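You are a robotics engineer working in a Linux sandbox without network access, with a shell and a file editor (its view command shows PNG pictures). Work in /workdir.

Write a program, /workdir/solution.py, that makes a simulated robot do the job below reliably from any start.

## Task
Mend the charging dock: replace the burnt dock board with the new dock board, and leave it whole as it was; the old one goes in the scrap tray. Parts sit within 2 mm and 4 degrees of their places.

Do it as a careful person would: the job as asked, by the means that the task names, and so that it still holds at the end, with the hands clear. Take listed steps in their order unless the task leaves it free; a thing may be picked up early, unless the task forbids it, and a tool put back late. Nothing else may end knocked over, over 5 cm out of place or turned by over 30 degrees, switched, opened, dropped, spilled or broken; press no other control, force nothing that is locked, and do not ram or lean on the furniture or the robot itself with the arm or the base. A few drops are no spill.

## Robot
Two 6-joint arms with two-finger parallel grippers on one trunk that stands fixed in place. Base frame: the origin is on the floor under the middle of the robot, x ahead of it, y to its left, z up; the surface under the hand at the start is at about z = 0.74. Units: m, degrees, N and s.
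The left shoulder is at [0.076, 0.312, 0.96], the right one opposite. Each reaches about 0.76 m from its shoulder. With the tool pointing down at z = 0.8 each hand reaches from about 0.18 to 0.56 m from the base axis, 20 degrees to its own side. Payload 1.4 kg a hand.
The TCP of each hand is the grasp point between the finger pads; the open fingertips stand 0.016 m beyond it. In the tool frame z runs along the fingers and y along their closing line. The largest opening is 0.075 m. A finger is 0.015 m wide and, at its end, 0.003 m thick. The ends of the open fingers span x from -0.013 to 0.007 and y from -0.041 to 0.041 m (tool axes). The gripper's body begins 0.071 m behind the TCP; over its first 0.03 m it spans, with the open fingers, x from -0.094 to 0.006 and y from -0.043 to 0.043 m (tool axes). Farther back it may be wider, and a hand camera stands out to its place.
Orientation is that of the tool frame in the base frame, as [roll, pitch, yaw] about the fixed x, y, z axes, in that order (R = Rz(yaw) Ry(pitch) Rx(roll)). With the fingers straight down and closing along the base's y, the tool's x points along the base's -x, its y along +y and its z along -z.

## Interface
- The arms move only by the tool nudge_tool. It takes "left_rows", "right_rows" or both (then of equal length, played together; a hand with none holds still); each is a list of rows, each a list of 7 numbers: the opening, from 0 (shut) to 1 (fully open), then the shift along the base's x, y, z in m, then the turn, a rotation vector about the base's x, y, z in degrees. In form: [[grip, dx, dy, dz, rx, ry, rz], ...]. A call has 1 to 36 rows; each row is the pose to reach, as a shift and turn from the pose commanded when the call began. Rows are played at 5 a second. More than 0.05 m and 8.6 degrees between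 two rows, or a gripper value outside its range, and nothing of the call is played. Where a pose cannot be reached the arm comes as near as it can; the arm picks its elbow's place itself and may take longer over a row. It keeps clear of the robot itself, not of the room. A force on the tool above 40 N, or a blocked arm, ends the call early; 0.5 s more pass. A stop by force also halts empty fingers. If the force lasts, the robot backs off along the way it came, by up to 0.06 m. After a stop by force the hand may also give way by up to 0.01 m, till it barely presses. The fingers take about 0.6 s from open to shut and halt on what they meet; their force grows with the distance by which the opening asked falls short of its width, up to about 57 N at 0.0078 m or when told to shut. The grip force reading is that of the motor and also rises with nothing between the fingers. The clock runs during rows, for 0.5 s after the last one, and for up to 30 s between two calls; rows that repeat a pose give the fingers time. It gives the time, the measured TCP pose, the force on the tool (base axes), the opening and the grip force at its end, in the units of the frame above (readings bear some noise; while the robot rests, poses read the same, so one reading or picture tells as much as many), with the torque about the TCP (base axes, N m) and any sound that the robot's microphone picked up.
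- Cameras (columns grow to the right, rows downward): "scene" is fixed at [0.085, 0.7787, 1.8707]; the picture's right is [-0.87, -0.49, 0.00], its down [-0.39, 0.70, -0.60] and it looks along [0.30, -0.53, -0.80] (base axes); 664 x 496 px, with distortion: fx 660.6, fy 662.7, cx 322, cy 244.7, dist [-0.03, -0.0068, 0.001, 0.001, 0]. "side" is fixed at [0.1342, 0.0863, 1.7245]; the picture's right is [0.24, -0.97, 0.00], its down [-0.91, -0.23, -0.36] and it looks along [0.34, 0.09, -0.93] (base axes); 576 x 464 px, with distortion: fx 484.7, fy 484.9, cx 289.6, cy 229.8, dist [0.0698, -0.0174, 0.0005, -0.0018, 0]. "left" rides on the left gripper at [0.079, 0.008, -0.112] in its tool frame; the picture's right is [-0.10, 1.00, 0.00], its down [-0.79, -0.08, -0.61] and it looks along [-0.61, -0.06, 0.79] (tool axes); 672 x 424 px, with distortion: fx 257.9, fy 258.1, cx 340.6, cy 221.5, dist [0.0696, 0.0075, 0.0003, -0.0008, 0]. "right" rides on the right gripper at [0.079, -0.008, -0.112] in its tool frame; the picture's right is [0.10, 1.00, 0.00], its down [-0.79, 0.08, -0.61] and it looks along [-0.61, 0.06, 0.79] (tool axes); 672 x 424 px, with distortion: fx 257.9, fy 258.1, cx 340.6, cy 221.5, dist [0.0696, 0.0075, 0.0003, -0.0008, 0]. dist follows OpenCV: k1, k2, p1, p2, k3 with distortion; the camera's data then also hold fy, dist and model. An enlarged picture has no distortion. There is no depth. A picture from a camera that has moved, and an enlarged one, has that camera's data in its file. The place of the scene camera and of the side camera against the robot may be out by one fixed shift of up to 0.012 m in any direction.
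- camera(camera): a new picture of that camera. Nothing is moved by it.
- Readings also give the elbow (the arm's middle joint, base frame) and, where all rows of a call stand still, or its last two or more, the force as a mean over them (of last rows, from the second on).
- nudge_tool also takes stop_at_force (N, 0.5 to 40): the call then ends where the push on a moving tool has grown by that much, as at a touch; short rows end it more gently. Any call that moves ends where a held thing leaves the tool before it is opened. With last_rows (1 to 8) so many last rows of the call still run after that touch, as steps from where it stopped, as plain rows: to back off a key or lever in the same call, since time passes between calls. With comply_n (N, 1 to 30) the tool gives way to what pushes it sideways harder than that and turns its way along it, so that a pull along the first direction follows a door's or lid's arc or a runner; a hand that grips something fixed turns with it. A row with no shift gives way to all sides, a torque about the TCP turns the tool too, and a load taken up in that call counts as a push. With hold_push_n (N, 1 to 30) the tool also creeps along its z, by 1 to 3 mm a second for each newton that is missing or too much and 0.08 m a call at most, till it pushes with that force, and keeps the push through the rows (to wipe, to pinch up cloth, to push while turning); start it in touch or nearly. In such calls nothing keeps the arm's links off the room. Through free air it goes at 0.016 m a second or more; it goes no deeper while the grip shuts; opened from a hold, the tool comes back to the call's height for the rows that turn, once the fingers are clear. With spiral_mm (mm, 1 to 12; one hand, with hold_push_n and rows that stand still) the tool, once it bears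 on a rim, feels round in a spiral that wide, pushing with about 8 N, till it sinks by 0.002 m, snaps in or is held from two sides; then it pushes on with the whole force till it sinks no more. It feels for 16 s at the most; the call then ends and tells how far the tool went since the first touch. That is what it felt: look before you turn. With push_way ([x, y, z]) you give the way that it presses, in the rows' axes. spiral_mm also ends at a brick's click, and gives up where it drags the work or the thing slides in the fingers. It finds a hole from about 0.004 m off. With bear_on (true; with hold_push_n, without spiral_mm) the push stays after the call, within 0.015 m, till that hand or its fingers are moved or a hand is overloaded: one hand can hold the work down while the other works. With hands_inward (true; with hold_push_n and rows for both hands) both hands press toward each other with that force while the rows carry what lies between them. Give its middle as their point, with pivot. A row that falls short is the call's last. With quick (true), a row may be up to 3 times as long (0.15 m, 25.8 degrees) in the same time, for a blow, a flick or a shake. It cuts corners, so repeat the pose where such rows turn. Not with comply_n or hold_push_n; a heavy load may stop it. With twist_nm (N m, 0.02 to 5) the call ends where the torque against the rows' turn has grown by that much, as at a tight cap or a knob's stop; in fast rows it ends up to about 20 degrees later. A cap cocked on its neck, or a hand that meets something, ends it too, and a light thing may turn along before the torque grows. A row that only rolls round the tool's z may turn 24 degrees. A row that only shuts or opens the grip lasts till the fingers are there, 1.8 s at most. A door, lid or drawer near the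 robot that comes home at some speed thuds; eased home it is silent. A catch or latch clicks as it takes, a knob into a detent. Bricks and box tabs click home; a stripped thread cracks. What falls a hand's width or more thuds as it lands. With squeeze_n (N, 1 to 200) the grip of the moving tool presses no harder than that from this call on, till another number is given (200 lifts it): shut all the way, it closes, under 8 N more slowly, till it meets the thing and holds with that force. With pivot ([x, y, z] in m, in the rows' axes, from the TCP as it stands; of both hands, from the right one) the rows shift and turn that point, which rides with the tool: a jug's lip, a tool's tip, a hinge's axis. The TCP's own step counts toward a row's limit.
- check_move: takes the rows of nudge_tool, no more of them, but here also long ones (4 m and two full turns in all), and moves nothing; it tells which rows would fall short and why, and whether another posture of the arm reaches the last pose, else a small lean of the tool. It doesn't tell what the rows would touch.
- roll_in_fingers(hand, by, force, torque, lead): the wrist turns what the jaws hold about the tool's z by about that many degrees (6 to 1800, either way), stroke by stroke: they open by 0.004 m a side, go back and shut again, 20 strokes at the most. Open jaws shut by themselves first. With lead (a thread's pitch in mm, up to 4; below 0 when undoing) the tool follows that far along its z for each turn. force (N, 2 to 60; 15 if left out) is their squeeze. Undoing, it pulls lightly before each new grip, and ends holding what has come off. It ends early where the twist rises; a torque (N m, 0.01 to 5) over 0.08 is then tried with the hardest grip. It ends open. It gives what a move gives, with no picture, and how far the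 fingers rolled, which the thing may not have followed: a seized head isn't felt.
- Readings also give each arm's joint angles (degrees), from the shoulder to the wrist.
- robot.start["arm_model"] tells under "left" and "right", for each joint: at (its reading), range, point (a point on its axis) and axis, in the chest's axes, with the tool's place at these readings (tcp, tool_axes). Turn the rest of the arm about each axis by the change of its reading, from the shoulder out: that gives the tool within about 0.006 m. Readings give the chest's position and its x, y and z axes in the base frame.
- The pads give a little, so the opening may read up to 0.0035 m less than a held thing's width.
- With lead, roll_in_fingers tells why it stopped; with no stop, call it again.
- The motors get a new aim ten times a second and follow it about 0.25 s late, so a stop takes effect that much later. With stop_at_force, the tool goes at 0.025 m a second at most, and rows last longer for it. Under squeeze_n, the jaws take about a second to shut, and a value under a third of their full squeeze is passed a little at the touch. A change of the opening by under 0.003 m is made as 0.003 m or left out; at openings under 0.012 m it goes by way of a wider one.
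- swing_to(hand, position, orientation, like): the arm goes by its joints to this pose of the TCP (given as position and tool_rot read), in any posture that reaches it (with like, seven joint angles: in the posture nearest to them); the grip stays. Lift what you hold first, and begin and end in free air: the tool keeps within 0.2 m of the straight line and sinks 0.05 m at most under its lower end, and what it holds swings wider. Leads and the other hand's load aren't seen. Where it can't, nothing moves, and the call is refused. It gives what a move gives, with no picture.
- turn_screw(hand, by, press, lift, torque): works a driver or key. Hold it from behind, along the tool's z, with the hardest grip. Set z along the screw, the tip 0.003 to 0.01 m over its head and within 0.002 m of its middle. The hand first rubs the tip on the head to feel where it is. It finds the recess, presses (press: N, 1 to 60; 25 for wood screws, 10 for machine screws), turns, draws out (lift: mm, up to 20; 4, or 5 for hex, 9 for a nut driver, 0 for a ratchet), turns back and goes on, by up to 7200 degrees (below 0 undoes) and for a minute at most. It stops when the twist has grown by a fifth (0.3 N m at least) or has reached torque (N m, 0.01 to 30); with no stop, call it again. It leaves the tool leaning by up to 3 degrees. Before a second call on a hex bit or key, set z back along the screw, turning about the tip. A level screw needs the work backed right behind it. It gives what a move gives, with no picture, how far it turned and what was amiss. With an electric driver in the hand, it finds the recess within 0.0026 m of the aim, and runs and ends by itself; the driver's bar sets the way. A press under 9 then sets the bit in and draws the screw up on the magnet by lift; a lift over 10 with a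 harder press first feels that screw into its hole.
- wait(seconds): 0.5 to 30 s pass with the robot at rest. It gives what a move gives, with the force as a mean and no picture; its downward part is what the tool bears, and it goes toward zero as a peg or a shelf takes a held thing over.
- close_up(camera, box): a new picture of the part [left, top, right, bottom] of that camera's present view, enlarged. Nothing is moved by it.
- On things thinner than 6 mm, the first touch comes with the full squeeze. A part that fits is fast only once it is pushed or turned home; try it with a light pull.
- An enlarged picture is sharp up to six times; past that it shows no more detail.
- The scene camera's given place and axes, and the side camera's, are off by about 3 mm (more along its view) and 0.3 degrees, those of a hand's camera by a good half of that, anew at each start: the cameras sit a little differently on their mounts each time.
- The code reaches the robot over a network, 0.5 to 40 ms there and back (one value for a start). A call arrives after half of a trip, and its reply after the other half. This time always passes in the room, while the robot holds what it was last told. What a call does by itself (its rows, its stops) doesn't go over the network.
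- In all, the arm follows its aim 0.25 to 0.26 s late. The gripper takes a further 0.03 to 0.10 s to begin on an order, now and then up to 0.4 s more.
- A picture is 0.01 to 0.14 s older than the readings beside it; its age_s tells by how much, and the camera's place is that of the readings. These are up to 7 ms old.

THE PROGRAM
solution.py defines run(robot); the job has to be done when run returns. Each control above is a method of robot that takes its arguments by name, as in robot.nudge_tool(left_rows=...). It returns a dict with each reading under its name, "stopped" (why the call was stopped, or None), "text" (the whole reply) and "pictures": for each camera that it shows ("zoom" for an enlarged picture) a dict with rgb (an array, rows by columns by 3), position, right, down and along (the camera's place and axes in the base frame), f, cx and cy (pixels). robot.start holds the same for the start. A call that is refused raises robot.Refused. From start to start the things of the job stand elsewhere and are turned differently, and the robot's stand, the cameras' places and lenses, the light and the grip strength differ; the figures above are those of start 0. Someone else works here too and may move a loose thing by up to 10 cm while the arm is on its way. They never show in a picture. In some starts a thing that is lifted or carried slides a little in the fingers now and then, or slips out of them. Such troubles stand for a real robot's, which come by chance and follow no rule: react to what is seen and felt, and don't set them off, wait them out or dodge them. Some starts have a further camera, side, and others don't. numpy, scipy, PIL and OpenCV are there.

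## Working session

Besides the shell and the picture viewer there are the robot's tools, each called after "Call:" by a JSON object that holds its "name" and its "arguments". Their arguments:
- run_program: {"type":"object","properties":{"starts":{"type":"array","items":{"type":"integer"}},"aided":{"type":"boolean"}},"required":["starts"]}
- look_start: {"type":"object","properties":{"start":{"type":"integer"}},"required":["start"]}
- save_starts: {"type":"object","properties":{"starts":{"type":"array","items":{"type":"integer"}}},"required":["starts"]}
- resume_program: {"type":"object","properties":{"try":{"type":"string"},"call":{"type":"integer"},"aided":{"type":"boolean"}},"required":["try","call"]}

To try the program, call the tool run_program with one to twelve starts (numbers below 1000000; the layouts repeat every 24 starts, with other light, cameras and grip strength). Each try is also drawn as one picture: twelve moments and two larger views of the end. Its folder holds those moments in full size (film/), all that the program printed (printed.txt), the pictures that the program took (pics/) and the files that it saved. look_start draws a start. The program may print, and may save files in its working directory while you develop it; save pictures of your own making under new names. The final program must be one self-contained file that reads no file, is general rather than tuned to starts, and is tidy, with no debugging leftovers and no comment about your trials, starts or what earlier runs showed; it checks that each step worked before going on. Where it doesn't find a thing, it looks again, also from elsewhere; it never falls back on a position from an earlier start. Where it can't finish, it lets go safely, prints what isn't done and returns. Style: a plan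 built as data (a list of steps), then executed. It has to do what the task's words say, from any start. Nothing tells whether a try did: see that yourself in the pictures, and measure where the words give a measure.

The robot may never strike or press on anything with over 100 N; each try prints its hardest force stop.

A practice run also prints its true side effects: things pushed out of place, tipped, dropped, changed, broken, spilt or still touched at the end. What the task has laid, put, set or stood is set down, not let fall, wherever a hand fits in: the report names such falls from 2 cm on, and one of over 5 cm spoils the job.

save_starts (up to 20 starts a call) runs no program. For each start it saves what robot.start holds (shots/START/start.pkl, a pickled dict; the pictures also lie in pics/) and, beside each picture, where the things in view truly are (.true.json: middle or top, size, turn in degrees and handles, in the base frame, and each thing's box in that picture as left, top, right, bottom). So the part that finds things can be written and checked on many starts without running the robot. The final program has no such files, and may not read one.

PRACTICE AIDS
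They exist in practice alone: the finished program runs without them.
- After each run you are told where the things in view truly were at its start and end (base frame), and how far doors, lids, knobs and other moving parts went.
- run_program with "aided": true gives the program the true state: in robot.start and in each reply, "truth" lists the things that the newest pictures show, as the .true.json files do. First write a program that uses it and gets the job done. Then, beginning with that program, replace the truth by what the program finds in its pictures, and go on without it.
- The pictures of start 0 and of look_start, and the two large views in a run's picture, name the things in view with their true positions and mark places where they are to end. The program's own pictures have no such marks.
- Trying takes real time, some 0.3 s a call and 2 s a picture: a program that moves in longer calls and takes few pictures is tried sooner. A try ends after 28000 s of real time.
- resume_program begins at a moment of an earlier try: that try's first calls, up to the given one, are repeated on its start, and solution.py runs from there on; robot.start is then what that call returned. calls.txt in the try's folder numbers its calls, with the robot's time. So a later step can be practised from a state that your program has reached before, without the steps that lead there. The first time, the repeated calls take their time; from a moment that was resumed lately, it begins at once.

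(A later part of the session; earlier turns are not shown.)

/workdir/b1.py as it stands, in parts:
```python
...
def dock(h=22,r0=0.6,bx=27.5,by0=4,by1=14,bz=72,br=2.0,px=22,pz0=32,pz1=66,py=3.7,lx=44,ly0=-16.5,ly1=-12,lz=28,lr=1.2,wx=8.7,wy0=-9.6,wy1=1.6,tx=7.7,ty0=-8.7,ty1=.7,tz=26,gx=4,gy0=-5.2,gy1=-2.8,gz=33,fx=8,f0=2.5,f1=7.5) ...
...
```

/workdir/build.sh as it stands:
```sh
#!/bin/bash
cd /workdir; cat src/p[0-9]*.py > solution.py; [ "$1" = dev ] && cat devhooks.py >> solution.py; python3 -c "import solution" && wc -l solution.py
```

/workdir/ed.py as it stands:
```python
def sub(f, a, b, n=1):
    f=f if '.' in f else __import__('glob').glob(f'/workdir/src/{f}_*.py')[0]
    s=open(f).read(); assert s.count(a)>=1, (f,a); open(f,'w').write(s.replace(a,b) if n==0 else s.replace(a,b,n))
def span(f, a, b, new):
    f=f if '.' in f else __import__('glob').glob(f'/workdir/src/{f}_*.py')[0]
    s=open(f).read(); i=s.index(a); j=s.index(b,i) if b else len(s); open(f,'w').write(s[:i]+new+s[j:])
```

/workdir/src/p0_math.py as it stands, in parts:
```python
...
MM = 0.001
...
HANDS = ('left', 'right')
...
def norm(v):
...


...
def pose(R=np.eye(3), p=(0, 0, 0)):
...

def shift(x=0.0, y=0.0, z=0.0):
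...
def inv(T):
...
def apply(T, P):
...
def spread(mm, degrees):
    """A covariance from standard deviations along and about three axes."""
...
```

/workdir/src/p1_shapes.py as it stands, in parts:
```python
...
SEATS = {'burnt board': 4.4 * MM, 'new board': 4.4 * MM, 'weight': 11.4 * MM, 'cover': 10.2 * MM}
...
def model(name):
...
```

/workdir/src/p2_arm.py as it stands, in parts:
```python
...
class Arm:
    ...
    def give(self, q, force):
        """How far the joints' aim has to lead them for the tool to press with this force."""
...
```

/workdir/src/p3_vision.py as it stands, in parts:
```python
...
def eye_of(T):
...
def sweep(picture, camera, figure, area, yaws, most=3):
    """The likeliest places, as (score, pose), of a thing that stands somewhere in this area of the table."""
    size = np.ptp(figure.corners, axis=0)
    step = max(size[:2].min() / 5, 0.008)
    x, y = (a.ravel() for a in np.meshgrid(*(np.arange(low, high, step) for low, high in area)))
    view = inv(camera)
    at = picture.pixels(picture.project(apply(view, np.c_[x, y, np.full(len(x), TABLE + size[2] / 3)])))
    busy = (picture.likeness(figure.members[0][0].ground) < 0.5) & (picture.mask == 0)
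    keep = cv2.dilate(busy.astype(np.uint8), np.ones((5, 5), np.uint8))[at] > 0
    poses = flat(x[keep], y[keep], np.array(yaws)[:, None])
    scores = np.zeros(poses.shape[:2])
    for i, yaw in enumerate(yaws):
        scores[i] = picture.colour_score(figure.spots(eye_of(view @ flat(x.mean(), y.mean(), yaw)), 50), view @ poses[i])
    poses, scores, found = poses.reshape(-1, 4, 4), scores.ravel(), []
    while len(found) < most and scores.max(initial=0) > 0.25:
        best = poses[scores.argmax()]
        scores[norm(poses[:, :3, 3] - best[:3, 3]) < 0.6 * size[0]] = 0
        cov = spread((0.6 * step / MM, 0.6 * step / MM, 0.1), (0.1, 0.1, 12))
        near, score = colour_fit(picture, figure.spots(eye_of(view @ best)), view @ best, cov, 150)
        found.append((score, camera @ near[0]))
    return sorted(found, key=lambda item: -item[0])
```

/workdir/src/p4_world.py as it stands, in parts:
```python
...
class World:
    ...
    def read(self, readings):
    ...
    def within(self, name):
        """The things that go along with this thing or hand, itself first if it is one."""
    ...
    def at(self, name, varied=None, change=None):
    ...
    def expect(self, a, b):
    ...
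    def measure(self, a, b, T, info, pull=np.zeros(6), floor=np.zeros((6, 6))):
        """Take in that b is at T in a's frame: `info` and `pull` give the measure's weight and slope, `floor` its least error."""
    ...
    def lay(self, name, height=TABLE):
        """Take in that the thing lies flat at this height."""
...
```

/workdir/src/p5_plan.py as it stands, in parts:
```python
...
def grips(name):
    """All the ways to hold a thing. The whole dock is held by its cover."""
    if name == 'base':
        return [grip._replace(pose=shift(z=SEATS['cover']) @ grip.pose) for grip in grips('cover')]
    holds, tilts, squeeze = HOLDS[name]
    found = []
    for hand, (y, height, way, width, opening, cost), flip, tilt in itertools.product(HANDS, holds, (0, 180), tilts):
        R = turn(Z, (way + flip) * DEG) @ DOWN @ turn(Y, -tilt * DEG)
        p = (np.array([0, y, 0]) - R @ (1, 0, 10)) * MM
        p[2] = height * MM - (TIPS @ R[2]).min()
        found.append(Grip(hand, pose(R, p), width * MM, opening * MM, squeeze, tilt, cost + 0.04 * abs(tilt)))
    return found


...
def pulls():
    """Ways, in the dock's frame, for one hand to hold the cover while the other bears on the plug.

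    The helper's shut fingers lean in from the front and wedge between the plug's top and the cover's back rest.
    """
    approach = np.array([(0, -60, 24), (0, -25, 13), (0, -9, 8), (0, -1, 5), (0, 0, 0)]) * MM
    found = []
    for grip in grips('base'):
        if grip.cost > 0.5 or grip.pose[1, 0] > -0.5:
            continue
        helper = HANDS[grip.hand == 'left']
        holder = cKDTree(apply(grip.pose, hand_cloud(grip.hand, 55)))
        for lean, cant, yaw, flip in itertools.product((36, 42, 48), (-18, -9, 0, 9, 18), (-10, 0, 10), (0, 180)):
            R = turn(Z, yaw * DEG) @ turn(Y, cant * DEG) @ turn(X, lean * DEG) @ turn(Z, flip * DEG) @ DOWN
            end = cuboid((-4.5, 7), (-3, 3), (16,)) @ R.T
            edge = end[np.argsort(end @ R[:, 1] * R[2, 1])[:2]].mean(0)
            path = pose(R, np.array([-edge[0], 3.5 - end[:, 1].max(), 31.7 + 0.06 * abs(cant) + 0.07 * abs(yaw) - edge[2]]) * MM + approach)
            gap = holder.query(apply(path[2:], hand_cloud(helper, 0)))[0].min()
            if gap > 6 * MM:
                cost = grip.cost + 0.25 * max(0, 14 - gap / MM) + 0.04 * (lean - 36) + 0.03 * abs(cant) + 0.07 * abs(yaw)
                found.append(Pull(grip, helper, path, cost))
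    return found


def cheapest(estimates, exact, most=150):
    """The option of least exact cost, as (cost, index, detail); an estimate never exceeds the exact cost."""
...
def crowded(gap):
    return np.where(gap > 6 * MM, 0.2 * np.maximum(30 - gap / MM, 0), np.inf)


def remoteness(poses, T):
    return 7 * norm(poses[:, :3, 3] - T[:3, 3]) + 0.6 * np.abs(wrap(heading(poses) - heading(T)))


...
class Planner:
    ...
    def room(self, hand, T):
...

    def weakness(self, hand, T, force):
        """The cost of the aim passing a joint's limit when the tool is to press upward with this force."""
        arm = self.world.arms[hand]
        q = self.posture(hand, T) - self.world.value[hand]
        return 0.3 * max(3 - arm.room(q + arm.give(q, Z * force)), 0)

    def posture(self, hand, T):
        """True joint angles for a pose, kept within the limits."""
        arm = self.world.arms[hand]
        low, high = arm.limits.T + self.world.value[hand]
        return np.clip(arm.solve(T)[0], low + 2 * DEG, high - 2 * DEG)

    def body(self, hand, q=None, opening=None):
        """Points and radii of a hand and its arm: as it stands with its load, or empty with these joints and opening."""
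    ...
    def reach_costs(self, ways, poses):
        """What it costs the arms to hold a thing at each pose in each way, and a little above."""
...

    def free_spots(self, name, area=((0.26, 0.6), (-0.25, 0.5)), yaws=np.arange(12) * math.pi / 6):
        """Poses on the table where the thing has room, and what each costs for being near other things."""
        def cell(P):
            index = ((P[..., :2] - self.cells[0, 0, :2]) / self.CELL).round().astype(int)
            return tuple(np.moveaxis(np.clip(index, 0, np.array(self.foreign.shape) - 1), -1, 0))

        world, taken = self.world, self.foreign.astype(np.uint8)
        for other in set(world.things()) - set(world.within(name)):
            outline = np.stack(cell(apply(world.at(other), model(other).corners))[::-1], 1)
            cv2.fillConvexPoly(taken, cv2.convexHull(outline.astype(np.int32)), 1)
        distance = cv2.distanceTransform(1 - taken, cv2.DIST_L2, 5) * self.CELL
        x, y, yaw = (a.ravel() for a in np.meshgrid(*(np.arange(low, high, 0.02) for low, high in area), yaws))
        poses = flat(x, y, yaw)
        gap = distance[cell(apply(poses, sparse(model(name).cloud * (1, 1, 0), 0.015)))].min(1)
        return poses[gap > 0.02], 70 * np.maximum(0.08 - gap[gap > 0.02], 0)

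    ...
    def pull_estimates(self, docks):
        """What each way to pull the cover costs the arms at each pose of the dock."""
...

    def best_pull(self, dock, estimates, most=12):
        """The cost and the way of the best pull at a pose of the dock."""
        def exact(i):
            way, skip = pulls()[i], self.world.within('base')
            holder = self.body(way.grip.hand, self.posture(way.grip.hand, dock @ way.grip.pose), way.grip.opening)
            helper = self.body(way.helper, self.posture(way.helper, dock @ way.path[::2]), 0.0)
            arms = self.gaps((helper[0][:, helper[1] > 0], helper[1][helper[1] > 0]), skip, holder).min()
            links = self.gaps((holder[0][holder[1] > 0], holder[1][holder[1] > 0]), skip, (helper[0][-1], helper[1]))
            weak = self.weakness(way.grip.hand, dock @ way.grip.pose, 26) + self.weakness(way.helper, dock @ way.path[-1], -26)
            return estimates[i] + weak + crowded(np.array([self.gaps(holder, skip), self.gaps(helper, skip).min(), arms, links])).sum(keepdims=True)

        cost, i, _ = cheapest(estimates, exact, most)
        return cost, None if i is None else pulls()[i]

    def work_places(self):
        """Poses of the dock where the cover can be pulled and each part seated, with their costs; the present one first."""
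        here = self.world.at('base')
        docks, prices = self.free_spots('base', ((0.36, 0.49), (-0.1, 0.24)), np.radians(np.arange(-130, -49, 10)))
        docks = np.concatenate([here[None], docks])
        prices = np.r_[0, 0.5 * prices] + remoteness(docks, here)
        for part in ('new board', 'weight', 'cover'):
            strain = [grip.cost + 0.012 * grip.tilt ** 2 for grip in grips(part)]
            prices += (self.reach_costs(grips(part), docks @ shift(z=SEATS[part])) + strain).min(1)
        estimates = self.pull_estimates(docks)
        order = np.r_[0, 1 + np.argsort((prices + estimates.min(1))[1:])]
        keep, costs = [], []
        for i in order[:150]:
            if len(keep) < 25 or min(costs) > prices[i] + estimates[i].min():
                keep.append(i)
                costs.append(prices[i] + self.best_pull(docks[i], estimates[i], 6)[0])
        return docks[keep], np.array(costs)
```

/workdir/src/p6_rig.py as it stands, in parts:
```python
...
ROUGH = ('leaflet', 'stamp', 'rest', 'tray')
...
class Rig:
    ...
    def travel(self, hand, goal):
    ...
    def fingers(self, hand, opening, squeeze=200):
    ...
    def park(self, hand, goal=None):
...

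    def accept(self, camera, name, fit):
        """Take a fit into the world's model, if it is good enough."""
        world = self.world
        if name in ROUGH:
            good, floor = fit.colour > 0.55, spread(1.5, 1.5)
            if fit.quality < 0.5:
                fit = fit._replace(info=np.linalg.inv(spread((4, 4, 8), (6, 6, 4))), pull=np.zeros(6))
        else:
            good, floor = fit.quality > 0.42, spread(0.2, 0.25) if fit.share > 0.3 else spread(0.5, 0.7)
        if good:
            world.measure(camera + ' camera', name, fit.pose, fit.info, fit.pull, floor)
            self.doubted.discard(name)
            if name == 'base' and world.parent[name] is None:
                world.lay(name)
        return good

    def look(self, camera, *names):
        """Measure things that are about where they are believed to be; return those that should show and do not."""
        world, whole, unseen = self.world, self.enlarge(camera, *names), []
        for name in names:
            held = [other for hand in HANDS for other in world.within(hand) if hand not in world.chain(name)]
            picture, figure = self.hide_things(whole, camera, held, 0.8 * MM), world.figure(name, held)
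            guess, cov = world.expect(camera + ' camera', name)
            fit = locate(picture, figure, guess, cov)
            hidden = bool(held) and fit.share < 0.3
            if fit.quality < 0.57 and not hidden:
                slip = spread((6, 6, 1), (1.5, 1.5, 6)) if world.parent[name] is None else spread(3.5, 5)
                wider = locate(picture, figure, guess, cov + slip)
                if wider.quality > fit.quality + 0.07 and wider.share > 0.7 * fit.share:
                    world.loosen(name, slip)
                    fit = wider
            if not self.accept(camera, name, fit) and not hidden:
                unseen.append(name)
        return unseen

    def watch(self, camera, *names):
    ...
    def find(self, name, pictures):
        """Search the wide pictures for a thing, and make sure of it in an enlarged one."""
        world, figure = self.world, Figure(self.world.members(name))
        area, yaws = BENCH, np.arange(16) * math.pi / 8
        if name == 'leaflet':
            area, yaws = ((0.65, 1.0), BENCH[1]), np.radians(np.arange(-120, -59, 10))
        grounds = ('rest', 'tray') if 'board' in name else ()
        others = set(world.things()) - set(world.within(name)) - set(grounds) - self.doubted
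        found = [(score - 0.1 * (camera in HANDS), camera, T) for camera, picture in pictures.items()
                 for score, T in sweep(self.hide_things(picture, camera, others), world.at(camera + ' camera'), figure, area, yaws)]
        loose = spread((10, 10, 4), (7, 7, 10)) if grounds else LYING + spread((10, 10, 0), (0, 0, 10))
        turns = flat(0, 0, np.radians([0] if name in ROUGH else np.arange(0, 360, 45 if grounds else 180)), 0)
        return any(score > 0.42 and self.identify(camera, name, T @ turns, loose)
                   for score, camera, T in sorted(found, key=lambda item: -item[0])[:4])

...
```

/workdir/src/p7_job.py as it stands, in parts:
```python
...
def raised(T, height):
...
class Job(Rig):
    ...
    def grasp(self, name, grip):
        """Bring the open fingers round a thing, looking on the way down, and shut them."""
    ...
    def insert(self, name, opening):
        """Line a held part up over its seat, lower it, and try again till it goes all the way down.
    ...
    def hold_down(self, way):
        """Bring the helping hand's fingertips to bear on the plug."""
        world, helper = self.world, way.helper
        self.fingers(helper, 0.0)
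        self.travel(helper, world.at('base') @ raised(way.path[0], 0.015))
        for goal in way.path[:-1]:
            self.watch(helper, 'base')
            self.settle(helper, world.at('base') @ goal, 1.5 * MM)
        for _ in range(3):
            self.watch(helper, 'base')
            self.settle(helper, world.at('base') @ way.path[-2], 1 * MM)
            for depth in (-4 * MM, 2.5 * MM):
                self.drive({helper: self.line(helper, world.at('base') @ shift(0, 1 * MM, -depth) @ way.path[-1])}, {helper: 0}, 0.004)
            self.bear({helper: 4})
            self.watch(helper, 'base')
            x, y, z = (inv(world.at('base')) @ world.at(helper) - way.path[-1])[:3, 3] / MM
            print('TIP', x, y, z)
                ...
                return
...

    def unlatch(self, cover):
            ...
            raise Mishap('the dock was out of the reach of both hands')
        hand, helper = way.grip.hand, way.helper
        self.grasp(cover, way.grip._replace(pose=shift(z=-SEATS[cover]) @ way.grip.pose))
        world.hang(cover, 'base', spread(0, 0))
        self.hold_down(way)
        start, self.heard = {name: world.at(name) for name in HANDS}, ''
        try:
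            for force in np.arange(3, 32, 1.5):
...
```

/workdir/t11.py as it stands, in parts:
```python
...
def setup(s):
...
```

```bash
cd /workdir && cp -r src /tmp/src_022 && cat > /tmp/e1.py <<'E'
import sys; sys.path.insert(0,'/workdir')
from ed import *
span('p6','    def accept(self','    def look(self','''    def accept(self, camera, name, fit):
        """Take a fit into the world's model, if it is good enough; less will do where the thing was expected."""
        world, eye = self.world, eye_of(fit.pose)
        if name in ROUGH:
            good, floor = fit.colour > 0.55, spread(1.5, 1.5)
            if fit.quality < 0.5:
                fit = fit._replace(info=np.linalg.inv(spread((4, 4, 8), (6, 6, 4))), pull=np.zeros(6))
        else:
            guess, corners = world.expect(camera + ' camera', name)[0], model(name).corners
            expected = camera in HANDS and norm(apply(guess, corners) - apply(fit.pose, corners)).mean() < 3 * MM
            good = fit.quality > (0.26 if expected else 0.42)
            floor = spread(0.8, 1) if fit.quality < 0.36 else spread(0.2, 0.25) if fit.share > 0.3 else spread(0.5, 0.7)
        if good:
            floor[:3, :3] += np.outer(eye, eye) * (0.01 * norm(eye)) ** 2
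            world.measure(camera + ' camera', name, fit.pose, fit.info, fit.pull, floor)
            self.doubted.discard(name)
            if name == 'base' and world.parent[name] is None:
                world.lay(name)
        return good

''')
sub('p6',"spread((10, 10, 4), (7, 7, 10)) if grounds","spread((10, 10, 2.5), (7, 7, 10)) if grounds")
sub('p6',"np.arange(0, 360, 45 if grounds else 180)), 0)","np.arange(0, 360, 45 if grounds else 180)), 3 * MM * bool(grounds))")
sub('p5',"np.where(gap > 6 * MM, 0.2 * np.maximum(30 - gap / MM, 0), np.inf)","np.where(gap > 0, 0.2 * np.maximum(30 - gap / MM, 0) + 2 * np.maximum(7 - gap / MM, 0), np.inf)")
span('p5','    def best_pull(self','    def work_places','''    def best_pull(self, dock, estimates, most=12):
        """The cost and the way of the best pull at a pose of the dock."""
        def exact(i):
            way, skip = pulls()[i], self.world.within('base')
            hand, grip, path = way.grip.hand, dock @ way.grip.pose, dock @ way.path[::2]
            holder = self.body(hand, self.posture(hand, grip), way.grip.opening)
            helper = self.body(way.helper, self.posture(way.helper, path), 0.0)
            among = crowded(self.gaps(holder, skip)) + crowded(self.gaps(helper, skip).min()) + crowded(apart(holder, helper).min())
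            aims = self.aim(hand, grip, np.array([0, 9, 18])), self.aim(way.helper, path[-1], np.array([-2, -11, -20]))
            close = apart(self.body(hand, aims[0], way.grip.opening), self.body(way.helper, aims[1], 0.0)).min()
            weak = self.world.arms[hand].room(aims[0][-1]), self.world.arms[way.helper].room(aims[1][-1])
            return np.array([estimates[i] + among + 0.4 * max(32 - close / MM, 0) + 0.3 * np.maximum(6 - np.array(weak), 0).sum()])

        cost, i, _ = cheapest(estimates, exact, most)
        return cost, None if i is None else pulls()[i]

''')
span('p5','    def weakness(self','    def posture','''    def aim(self, hand, T, forces):
        """The joint angles that the arm is told, for its tool to press upward with these forces at a pose."""
        q = self.posture(hand, T)
        return q - self.world.value[hand] + self.world.arms[hand].give(q, forces[:, None] * Z)

''')
sub('p5','def remoteness(','''def apart(one, other):
    """For two bodies, or stacks of them, the least distance between the arm of either and the whole of the other."""
    gaps = []
    for (P, radii), (Q, sizes) in ((one, other), (other, one)):
        gaps.append((norm(P[..., radii > 0, None, :] - Q[..., None, ::2, :]) - radii[radii > 0, None] - sizes[::2]).min((-1, -2)))
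    return np.minimum(*gaps)


def remoteness(''')
sub('p5',"((0.36, 0.49), (-0.1, 0.24)), np.radians(np.arange(-130, -49, 10))","((0.34, 0.49), (-0.16, 0.29)), np.radians(np.arange(-140, -39, 10))")
sub('p7','''        hand, helper = way.grip.hand, way.helper
        self.grasp(cover''','''        hand, helper = way.grip.hand, way.helper
        self.park(hand)
        self.fingers(helper, 0.0)
        self.travel(helper, world.at('base') @ raised(way.path[0], 0.03))
        self.watch(helper, 'base')
        self.grasp(cover''')
sub('p7','''        world, helper = self.world, way.helper
        self.fingers(helper, 0.0)
''','''        world, helper = self.world, way.helper
''')
E
python3 /tmp/e1.py && (python3 t11.py 0 1 2 3 4 5 6 7 8 9 10 11 > v/t11a.txt 2>&1 &) ; python3 t11.py 12 13 14 15 16 17 18 19 20 21 22 23 > v/t11b.txt 2>&1; sleep 25; grep -v leaf v/t11a.txt v/t11b.txt -h
```

```text
314 0.8701112270355225
0 (0.55,0.07,-50) inf -> (0.34,-0.08,-40) 3.4 pull 1.6 l0 n146 8s |base r39(0.34,-0.08,-40) |cover r0(0.26,-0.21,-30) |weigh l0(0.34,0.25,-30) |burnt r0 |new b l0 |weigh l0 |cover r0 |base r39(0.55,0.07,-50)
1 (0.53,0.13,-134) inf -> (0.34,-0.08,-90) 8.7 pull 6.3 r-12 n150 8s |base l16(0.34,-0.08,-90) |cover r0(0.28,-0.25,-30) |weigh l0(0.46,0.09,-90) |burnt r0 |new b l0 |weigh l0 |cover r0 |base l16(0.53,0.13,-134)
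2 (0.48,0.03,-97) inf -> (0.46,-0.00,-130) 3.4 pull 2.2 r8 n150 8s |base l16(0.46,-0.00,-130) |cover r0(0.32,-0.15,-150) |weigh l0(0.34,0.21,-120) |burnt r0 |new b l8 |weigh l0 |cover r0 |base l16(0.48,0.03,-97)
3 (0.51,0.10,-67) 22.4 -> (0.38,-0.06,-40) 2.9 pull 1.2 l0 n150 8s |base l8(0.38,-0.06,-40) |cover r0(0.28,-0.17,-30) |weigh r0(0.52,-0.19,-30) |burnt l0(0.52,0.19,-60) l45 |new b l45(0.52,0.19,-60) l0 4s |weigh r0 |cover r0 |base l8(0.51,0.10,-67)
4 (0.43,0.09,-102) inf -> (0.36,-0.12,-90) 5.4 pull 3.8 r-12 n150 8s |base l24(0.36,-0.12,-90) |cover r0(0.26,-0.25,-60) |weigh r0(0.26,0.01,-120) |burnt r0 |new b l8 |weigh r0 |cover r0 |base l24(0.43,0.09,-102)
5 (0.57,0.13,-114) inf -> (0.42,0.18,-80) 4.1 pull 1.9 l-12 n150 8s |base l24(0.42,0.18,-80) |cover l0(0.26,0.27,-90) |weigh l0(0.40,0.39,-90) |burnt l0(0.44,0.01,30) r0 6s |new b l0 |weigh l0 |cover l0 |base l24(0.57,0.13,-114)
6 (0.52,0.11,-119) inf -> (0.44,0.22,-50) 3.3 pull 1.2 l0 n150 8s |base l16(0.44,0.22,-50) |cover l0(0.34,0.39,-60) |weigh l0(0.26,0.23,-60) |burnt l0(0.40,-0.07,-150) r-12 5s |new b l32(0.52,0.47,30) l0 |weigh l0 |cover l0 |base l16(0.52,0.11,-119)
7 (0.54,0.18,-55) 14.6 -> (0.44,0.22,-50) 2.3 pull 1.2 l0 n76 5s |base l8(0.44,0.22,-50) |cover l0(0.46,0.39,-30) |weigh l0(0.26,0.23,-60) |burnt l0(0.40,-0.07,-150) r-12 5s |new b l39(0.54,0.27,60) l0 |weigh l0 |cover l0 |base l8(0.54,0.18,-55)
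8 (0.52,0.03,-97) inf -> (0.38,-0.16,-90) 4.7 pull 2.9 r-12 n150 8s |base r32(0.38,-0.16,-90) |cover r0(0.26,-0.03,-120) |weigh r0(0.26,-0.21,-90) |burnt r0 |new b l16(0.48,-0.01,-150) r0 |weigh r0 |cover r0 |base r32(0.52,0.03,-97)
9 (0.57,0.19,-80) inf -> (0.36,-0.04,-70) 9.4 pull 6.8 l0 n150 8s |base l16(0.36,-0.04,-70) |cover r0(0.26,-0.17,-60) |weigh l0(0.48,0.09,-60) |burnt r0 |new b l0 |weigh l0 |cover r0 |base l16(0.57,0.19,-80)
10 (0.44,0.13,-93) 14.0 -> (0.42,0.18,-80) 3.6 pull 1.9 l-12 n150 8s |base l0(0.42,0.18,-80) |cover l0(0.26,0.27,-90) |weigh l0(0.38,-0.05,-90) |burnt l0(0.26,-0.05,-90) r0 4s |new b l-12 |weigh l0 |cover l0 |base l0(0.44,0.13,-93)
11 (0.43,0.14,-69) 2.0 -> (0.43,0.14,-69) 2.0 pull 2.0 l0 n65 4s |cover l0(0.32,0.31,-60) |weigh l0(0.26,-0.09,-60) |burnt l0(0.44,-0.03,-30) r0 |new b l16(0.44,-0.03,60) l0 |weigh l0 |cover l0 |base l0(0.43,0.14,-69)
314 0.8475019931793213
12 (0.44,-0.00,-72) 18.2 -> (0.46,0.12,-80) 2.5 pull 1.5 l0 n150 9s |base l8(0.46,0.12,-80) |cover l0(0.30,0.23,-90) |weigh l0(0.40,-0.07,-150) |burnt l0(0.26,-0.09,-90) r0 4s |new b l24(0.40,0.39,-90) l0 |weigh l0 |cover l0 |base l8(0.44,-0.00,-72)
13 (0.44,0.19,-84) 28.5 -> (0.36,-0.12,-90) 6.0 pull 3.7 r-12 n150 7s |base l0(0.40,0.22,-70) |cover l0(0.26,0.37,-60) |weigh l0(0.36,-0.01,-60) |burnt l0(0.28,-0.13,150) r0 5s |new b l0 |weigh l0 |cover l0 |base l0(0.44,0.19,-84)
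14 (0.49,-0.05,-91) 15.7 -> (0.36,-0.16,-90) 4.3 pull 3.1 r-12 n150 8s |base r16(0.36,-0.16,-90) |cover r0(0.26,-0.25,-60) |weigh r0(0.46,-0.01,-60) |burnt r0 |new b l24 4s |weigh r0 |cover r0 |base r16(0.49,-0.05,-91)
15 (0.47,0.06,-88) 23.9 -> (0.44,0.12,-80) 2.7 pull 1.6 l0 n150 8s |base l8(0.44,0.12,-80) |cover l0(0.28,0.23,-90) |weigh l0(0.40,0.39,-90) |burnt l0(0.40,-0.07,-150) r0 3s |new b l0 |weigh l0 |cover l0 |base l8(0.47,0.06,-88)
16 (0.44,0.04,-103) 15.3 -> (0.44,0.08,-80) 3.4 pull 1.4 l0 n150 8s |base l8(0.44,0.08,-80) |cover l0(0.28,0.17,-90) |weigh l0(0.36,0.35,-90) |burnt r16 4s |new b l24 |weigh l0 |cover l0 |base l8(0.44,0.04,-103)
17 (0.42,0.06,-100) inf -> (0.36,-0.14,-90) 5.1 pull 3.5 r-12 n150 8s |base r24(0.36,-0.14,-90) |cover r0(0.26,-0.25,-60) |weigh r0(0.26,-0.03,-120) |burnt r0 |new b l16 |weigh r0 |cover r0 |base r24(0.42,0.06,-100)
18 (0.48,0.03,-64) 14.8 -> (0.38,-0.06,-40) 2.7 pull 1.2 l0 n150 8s |base r24(0.38,-0.06,-40) |cover r0(0.28,-0.17,-30) |weigh r0(0.26,0.09,-90) |burnt r0 |new b l32(0.52,0.09,150) l0 |weigh r0 |cover r0 |base r24(0.48,0.03,-64)
19 (0.46,0.04,-80) 10.0 -> (0.44,0.08,-80) 3.3 pull 1.4 l0 n150 7s |base l8(0.44,0.08,-80) |cover l0(0.26,0.17,-90) |weigh l0(0.30,0.35,-90) |burnt r16 4s |new b l0 |weigh l0 |cover l0 |base l8(0.46,0.04,-80)
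20 (0.44,0.24,-114) inf -> (0.40,0.22,-70) 7.1 pull 5.0 l-12 n150 7s |base l0(0.40,0.22,-70) |cover l0(0.26,0.37,-60) |weigh l0(0.54,0.21,-90) |burnt l0(0.38,-0.03,-90) r0 6s |new b l0 |weigh l0 |cover l0 |base l0(0.44,0.24,-114)
21 (0.49,-0.09,-74) 32.6 -> (0.46,-0.14,-100) 3.7 pull 1.8 r0 n150 7s |base r8(0.46,-0.14,-100) |cover r0(0.30,-0.21,-90) |weigh r0(0.26,0.05,-90) |burnt r0 |new b l8(0.40,0.09,-30) r0 |weigh r0 |cover r0 |base r8(0.49,-0.09,-74)
22 (0.48,0.09,-132) inf -> (0.46,0.14,-70) 3.1 pull 1.2 l0 n150 8s |base l8(0.46,0.14,-70) |cover l0(0.30,0.21,-90) |weigh l0(0.40,0.37,-60) |burnt l0(0.36,-0.11,120) r0 |new b r32(0.40,-0.09,-150) l0 |weigh l0 |cover l0 |base l8(0.48,0.09,-132)
23 (0.49,0.14,-102) 39.1 -> (0.44,0.22,-50) 2.8 pull 1.2 l0 n150 8s |base l8(0.44,0.22,-50) |cover l0(0.30,0.37,-60) |weigh l0(0.26,0.03,-60) |burnt l0(0.40,-0.07,-150) r-12 4s |new b l0 |weigh l0 |cover l0 |base l8(0.49,0.14,-102)
```

```bash
cd /workdir && cat > t21.py <<'E'
exec(open('t11.py').read().split("if __name__")[0])
for s in map(int,sys.argv[1:]):
    w=setup(s); pl=Planner(w); here=w.at('base'); t=time.time()
    docks,prices=pl.free_spots('base',((0.3,0.52),(-0.26,0.36)),np.radians(np.arange(-160,-19,10)))
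    prices=.5*prices+remoteness(docks,here)
    for part in ('new board','weight','cover'):
        strain=[g.cost+.012*g.tilt**2 for g in grips(part)]
        prices+=(pl.reach_costs(grips(part),docks@shift(z=SEATS[part]))+strain).min(1)
    est=pl.pull_estimates(docks); order=np.argsort(prices+est.min(1)); print(len(docks),time.time()-t)
    res=[]
    for k,i in enumerate(order[:900]):
        c,way=pl.best_pull(docks[i],est[i],12)
        if way: res.append((prices[i]+c,k,P(docks[i]),round(prices[i],1),round(c,1),round(est[i].min(),1),way.grip.hand,way.grip.tilt))
    for r in sorted(res)[:8]: print(r)
    print(time.time()-t)
E
(python3 t21.py 1 20 > v/a.txt &) ; python3 t21.py 9 4 > v/b.txt; sleep 10; cat v/a.txt v/b.txt | sed 's/np.float64//g'
```

```text
1 leaf 0.9 (0.77,0.02,-76) None None
2464 4.034789562225342
((3.170472234118744), 77, '(0.48,0.10,-20)', (2.0), (1.2), (0.7), 'left', 0)
((3.487058356293018), 201, '(0.48,0.10,-30)', (2.3), (1.2), (0.7), 'left', 0)
((3.5704908317311768), 242, '(0.48,0.12,-20)', (2.4), (1.2), (0.7), 'left', 0)
((3.6363539943086467), 260, '(0.46,0.10,-20)', (2.5), (1.2), (0.7), 'left', 0)
((3.6520414917697197), 308, '(0.34,-0.10,-160)', (2.7), (1.0), (0.5), 'right', 0)
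((3.6962740570798265), 323, '(0.34,-0.08,-160)', (2.6), (1.1), (0.7), 'right', 0)
((3.777265365667443), 337, '(0.46,0.12,-30)', (2.6), (1.2), (0.7), 'left', 0)
((3.798273427234097), 369, '(0.44,0.06,-150)', (1.7), (2.1), (1.6), 'right', -12)
81.94231963157654
20 leaf 0.91 (0.76,0.04,-102) None None
2401 2.8846707344055176
((2.8362053153194857), 22, '(0.48,0.20,-20)', (1.7), (1.2), (0.7), 'left', 0)
((2.8479949468863066), 25, '(0.44,0.24,-20)', (1.7), (1.2), (0.7), 'left', 0)
((2.952672892726321), 37, '(0.46,0.22,-20)', (1.8), (1.2), (0.7), 'left', 0)
((3.260659924509424), 98, '(0.42,0.24,-20)', (2.1), (1.2), (0.7), 'left', 0)
((3.3972734265611813), 42, '(0.50,0.20,-30)', (1.8), (1.5), (0.7), 'left', 0)
((3.4630500115832605), 163, '(0.44,0.22,-20)', (2.3), (1.2), (0.7), 'left', 0)
((3.590523214875585), 92, '(0.46,0.20,-20)', (2.1), (1.5), (0.7), 'left', 0)
((3.602516976093103), 18, '(0.50,0.20,-20)', (1.5), (2.1), (0.8), 'left', -12)
82.56112384796143
9 leaf 0.9 (0.73,0.16,-88) [0.725, 0.169, 0.873] -88.0
2764 4.402837038040161
((2.5817196674646596), 19, '(0.48,0.16,-30)', (1.4), (1.2), (0.7), 'left', 0)
((2.656886749469934), 25, '(0.48,0.18,-20)', (1.5), (1.2), (0.7), 'left', 0)
((2.7433125577186033), 33, '(0.48,0.14,-30)', (1.6), (1.2), (0.7), 'left', 0)
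((2.789811653710151), 36, '(0.48,0.16,-20)', (1.6), (1.2), (0.7), 'left', 0)
((2.8225544454772944), 41, '(0.48,0.12,-30)', (1.7), (1.2), (0.7), 'left', 0)
((2.8480323128382627), 44, '(0.48,0.14,-20)', (1.7), (1.2), (0.7), 'left', 0)
((2.858359369912292), 45, '(0.48,0.12,-20)', (1.7), (1.2), (0.7), 'left', 0)
((2.934858908573575), 48, '(0.50,0.16,-30)', (1.8), (1.2), (0.7), 'left', 0)
81.47348737716675
4 leaf 0.78 (0.79,0.27,-95) None None
2608 3.147421360015869
((3.0892475493713123), 315, '(0.34,-0.02,-40)', (1.6), (1.5), (0.9), 'left', 0)
((3.2149477465664065), 411, '(0.36,-0.00,-30)', (2.0), (1.2), (0.7), 'left', 0)
((3.2718474680872425), 452, '(0.34,-0.04,-40)', (1.7), (1.5), (1.0), 'left', 0)
((3.377536715626501), 551, '(0.34,-0.10,-160)', (2.4), (1.0), (0.5), 'right', 0)
((3.3974268075550373), 563, '(0.34,-0.08,-160)', (2.3), (1.1), (0.7), 'right', 0)
((3.4542945056078302), 559, '(0.38,-0.00,-40)', (2.3), (1.2), (0.7), 'left', 0)
((3.5250992178502925), 599, '(0.38,-0.00,-30)', (2.4), (1.2), (0.7), 'left', 0)
((3.5272049519836974), 693, '(0.34,-0.06,-40)', (2.0), (1.6), (1.2), 'left', 0)
81.4352035522461
```

```bash
cd /workdir && cat > /tmp/e2.py <<'E'
import sys; sys.path.insert(0,'/workdir')
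from ed import *
sub('p5',"yaws=np.arange(12) * math.pi / 6):","yaws=np.arange(12) * math.pi / 6, step=0.02):")
sub('p5',"np.arange(low, high, 0.02) for low, high in area","np.arange(low, high, step) for low, high in area")
sub('p5',"((0.34, 0.49), (-0.16, 0.29)), np.radians(np.arange(-140, -39, 10))","((0.34, 0.5), (-0.2, 0.3)), np.radians(np.arange(-180, 1, 15)), 0.03")
sub('p5',"order[:150]","order[:250]")
sub('p5',"return [grip._replace(pose=shift(z=SEATS['cover']) @ grip.pose) for grip in grips('cover')]","return [grip._replace(pose=shift(z=SEATS['cover']) @ grip.pose, cost=grip.cost + 0.003 * grip.tilt ** 2) for grip in grips('cover')]")
sub('p5',"if grip.cost > 0.5 or grip.pose[1, 0] > -0.5:","if grip.tilt > 8 or grip.pose[1, 0] > -0.5:")
E
python3 /tmp/e2.py && (python3 t11.py 0 1 2 3 4 5 6 7 8 9 10 11 > v/t11a.txt 2>&1 &) ; python3 t11.py 12 13 14 15 16 17 18 19 20 21 22 23 > v/t11b.txt 2>&1; sleep 25; grep -v leaf v/t11a.txt v/t11b.txt -h
```

```text
314 0.9748973846435547
0 (0.55,0.07,-50) inf -> (0.46,0.19,-15) 3.4 pull 1.2 l0 n51 4s |base l-12(0.46,0.19,-15) |cover l0(0.30,0.31,-30) |weigh l0(0.36,-0.05,-30) |burnt l0(0.28,-0.13,150) r0 4s |new b l0 |weigh l0 |cover l0 |base l-12(0.55,0.07,-50)
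1 (0.53,0.13,-134) inf -> (0.46,0.10,-15) 3.6 pull 1.2 l0 n119 7s |base l16(0.46,0.13,-15) |cover l0(0.34,-0.01,0) |weigh l0(0.30,0.29,0) |burnt l0(0.30,-0.15,-150) r0 |new b l0 |weigh l0 |cover l0 |base l16(0.53,0.13,-134)
2 (0.48,0.03,-97) inf -> (0.43,-0.02,-150) 3.2 pull 1.0 r0 n127 7s |base l16(0.43,-0.02,-150) |cover r0(0.26,-0.13,-150) |weigh l0(0.34,0.21,-150) |burnt r0 |new b l8 |weigh l0 |cover r0 |base l16(0.48,0.03,-97)
3 (0.51,0.10,-67) 22.6 -> (0.40,-0.05,-30) 3.1 pull 1.3 l0 n148 8s |base l8(0.37,-0.05,-45) |cover r0(0.30,-0.19,-30) |weigh r0(0.50,-0.19,-60) |burnt l0(0.52,0.19,-60) l45 |new b l45(0.52,0.19,-60) l0 4s |weigh r0 |cover r0 |base l8(0.51,0.10,-67)
4 (0.43,0.09,-102) inf -> (0.37,0.01,-30) 3.5 pull 1.2 l0 n204 10s |base l0(0.37,0.01,-30) |cover l0(0.30,-0.11,-30) |weigh l0(0.34,0.31,-30) |burnt r0 |new b l8 |weigh l0 |cover l0 |base l0(0.43,0.09,-102)
5 (0.57,0.13,-114) inf -> (0.49,0.16,-15) 2.8 pull 1.2 l0 n55 4s |base l24(0.49,0.16,-15) |cover l0(0.36,0.31,0) |weigh l0(0.44,0.01,30) |burnt l0(0.34,-0.11,120) r0 7s |new b l0 |weigh l0 |cover l0 |base l24(0.57,0.13,-114)
6 (0.52,0.11,-119) inf -> (0.37,-0.14,-165) 3.5 pull 1.0 r0 n173 9s |base l16(0.37,-0.11,-165) |cover r0(0.26,-0.25,150) |weigh r0(0.26,0.03,-90) |burnt r0 |new b l32(0.46,0.01,30) r0 |weigh r0 |cover r0 |base l16(0.52,0.11,-119)
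7 (0.54,0.18,-55) 14.8 -> (0.49,0.19,-30) 2.3 pull 1.4 l0 n43 3s |base l8(0.49,0.19,-30) |cover l0(0.48,0.37,-30) |weigh l0(0.32,0.27,-30) |burnt l0(0.40,-0.07,-150) r-12 5s |new b l45(0.44,-0.03,60) l0 |weigh l0 |cover l0 |base l8(0.54,0.18,-55)
8 (0.52,0.03,-97) inf -> (0.37,-0.14,-165) 3.3 pull 1.0 r0 n143 7s |base l24(0.37,-0.14,-165) |cover r0(0.26,-0.03,-150) |weigh r0(0.42,-0.25,180) |burnt r0 |new b l16(0.48,-0.01,-150) r0 |weigh r0 |cover r0 |base l24(0.52,0.03,-97)
9 (0.57,0.19,-80) inf -> (0.49,0.16,-15) 2.6 pull 1.2 l0 n25 2s |base l16(0.49,0.16,-15) |cover l0(0.34,0.01,0) |weigh l0(0.30,0.29,0) |burnt l0(0.34,-0.13,-150) r0 |new b l0 |weigh l0 |cover l0 |base l16(0.57,0.19,-80)
10 (0.44,0.13,-93) 14.0 -> (0.49,0.13,-15) 2.5 pull 1.2 l0 n51 3s |base l0(0.49,0.13,-15) |cover l0(0.32,0.25,0) |weigh l0(0.36,-0.03,0) |burnt l0(0.28,-0.13,150) r0 |new b l-12 |weigh l0 |cover l0 |base l0(0.44,0.13,-93)
11 (0.43,0.14,-69) 2.0 -> (0.43,0.14,-69) 2.0 pull 2.0 l0 n25 2s |cover l0(0.32,0.31,-60) |weigh l0(0.26,-0.09,-60) |burnt l0(0.44,-0.03,-30) r0 |new b l16(0.44,-0.03,60) l0 |weigh l0 |cover l0 |base l0(0.43,0.14,-69)
314 0.9849429130554199
12 (0.44,-0.00,-72) 18.4 -> (0.46,0.13,-75) 2.3 pull 1.4 l0 n51 4s |base l8(0.46,0.13,-75) |cover l0(0.30,0.23,-90) |weigh l0(0.38,0.41,-60) |burnt l0(0.40,-0.07,-150) r0 4s |new b l24(0.56,0.19,90) l0 |weigh l0 |cover l0 |base l8(0.44,-0.00,-72)
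13 (0.44,0.19,-84) 29.0 -> (0.43,0.22,-15) 3.6 pull 1.2 l0 n139 8s |base l0(0.43,0.22,-15) |cover l0(0.30,0.37,0) |weigh l0(0.34,0.01,0) |burnt l0(0.34,-0.13,-150) r0 4s |new b l0 |weigh l0 |cover l0 |base l0(0.44,0.19,-84)
14 (0.49,-0.05,-91) 15.9 -> (0.46,-0.05,-150) 3.0 pull 1.0 r0 n99 6s |base r16(0.46,-0.05,-150) |cover r0(0.30,-0.17,-150) |weigh l0(0.34,0.21,-120) |burnt r0 |new b l16 |weigh l0 |cover r0 |base r16(0.49,-0.05,-91)
15 (0.47,0.06,-88) 24.1 -> (0.46,0.07,-30) 2.9 pull 1.2 l0 n90 6s |base l8(0.46,0.07,-30) |cover l0(0.32,0.23,-30) |weigh l0(0.30,-0.09,-30) |burnt r16 |new b l0 |weigh l0 |cover l0 |base l8(0.47,0.06,-88)
16 (0.44,0.04,-103) 15.3 -> (0.46,-0.08,-150) 2.5 pull 1.0 r0 n43 3s |base l8(0.43,0.07,-75) |cover l0(0.26,0.17,-90) |weigh l0(0.36,0.35,-90) |burnt r-12 4s |new b l24 |weigh l0 |cover l0 |base l8(0.44,0.04,-103)
17 (0.42,0.06,-100) inf -> (0.49,0.13,-15) 2.9 pull 1.2 l0 n113 6s |base l0(0.49,0.13,-15) |cover l0(0.34,-0.05,0) |weigh l0(0.54,0.33,-60) |burnt l0(0.46,0.01,-60) r0 |new b l0 |weigh l0 |cover l0 |base l0(0.42,0.06,-100)
18 (0.48,0.03,-64) 15.0 -> (0.37,-0.08,-45) 2.9 pull 1.6 l0 n110 6s |base l8(0.37,-0.08,-45) |cover r0(0.26,-0.19,-60) |weigh r0(0.26,0.07,-90) |burnt r0 |new b l32(0.52,0.09,150) l0 |weigh r0 |cover r0 |base l8(0.48,0.03,-64)
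19 (0.46,0.04,-80) 10.0 -> (0.46,-0.08,-150) 2.8 pull 1.0 r0 n40 3s |base l8(0.46,0.07,-30) |cover l0(0.26,0.17,-30) |weigh l0(0.28,0.33,-30) |burnt r-12 4s |new b l0 |weigh l0 |cover l0 |base l8(0.46,0.04,-80)
20 (0.44,0.24,-114) inf -> (0.46,0.19,-15) 3.8 pull 1.5 l0 n131 7s |base l0(0.46,0.19,-15) |cover l0(0.28,0.29,0) |weigh l0(0.34,0.01,0) |burnt l0(0.34,-0.13,-150) r0 5s |new b l0 |weigh l0 |cover l0 |base l0(0.44,0.24,-114)
21 (0.49,-0.09,-74) 32.8 -> (0.49,-0.14,-150) 2.5 pull 1.0 r0 n25 2s |base r8(0.49,-0.14,-150) |cover r0(0.32,-0.25,-150) |weigh r0(0.30,0.07,-150) |burnt r0 |new b l8(0.46,0.01,120) r0 |weigh r0 |cover r0 |base r8(0.49,-0.09,-74)
22 (0.48,0.09,-132) inf -> (0.46,0.13,-75) 3.0 pull 1.2 l0 n105 6s |base l8(0.46,0.13,-75) |cover l0(0.30,0.21,-90) |weigh l0(0.26,-0.01,-60) |burnt l0(0.40,-0.09,-150) r-12 |new b r32(0.40,-0.09,-150) l0 |weigh l0 |cover l0 |base l8(0.48,0.09,-132)
23 (0.49,0.14,-102) 39.1 -> (0.49,0.19,-30) 2.8 pull 1.4 l0 n60 4s |base l8(0.49,0.19,-30) |cover l0(0.30,0.27,-30) |weigh l0(0.36,-0.05,-30) |burnt l0(0.48,0.03,-120) r16 |new b l0 |weigh l0 |cover l0 |base l8(0.49,0.14,-102)
```

```bash
cd /workdir && ./build.sh dev
```

```text
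1971 solution.py
```

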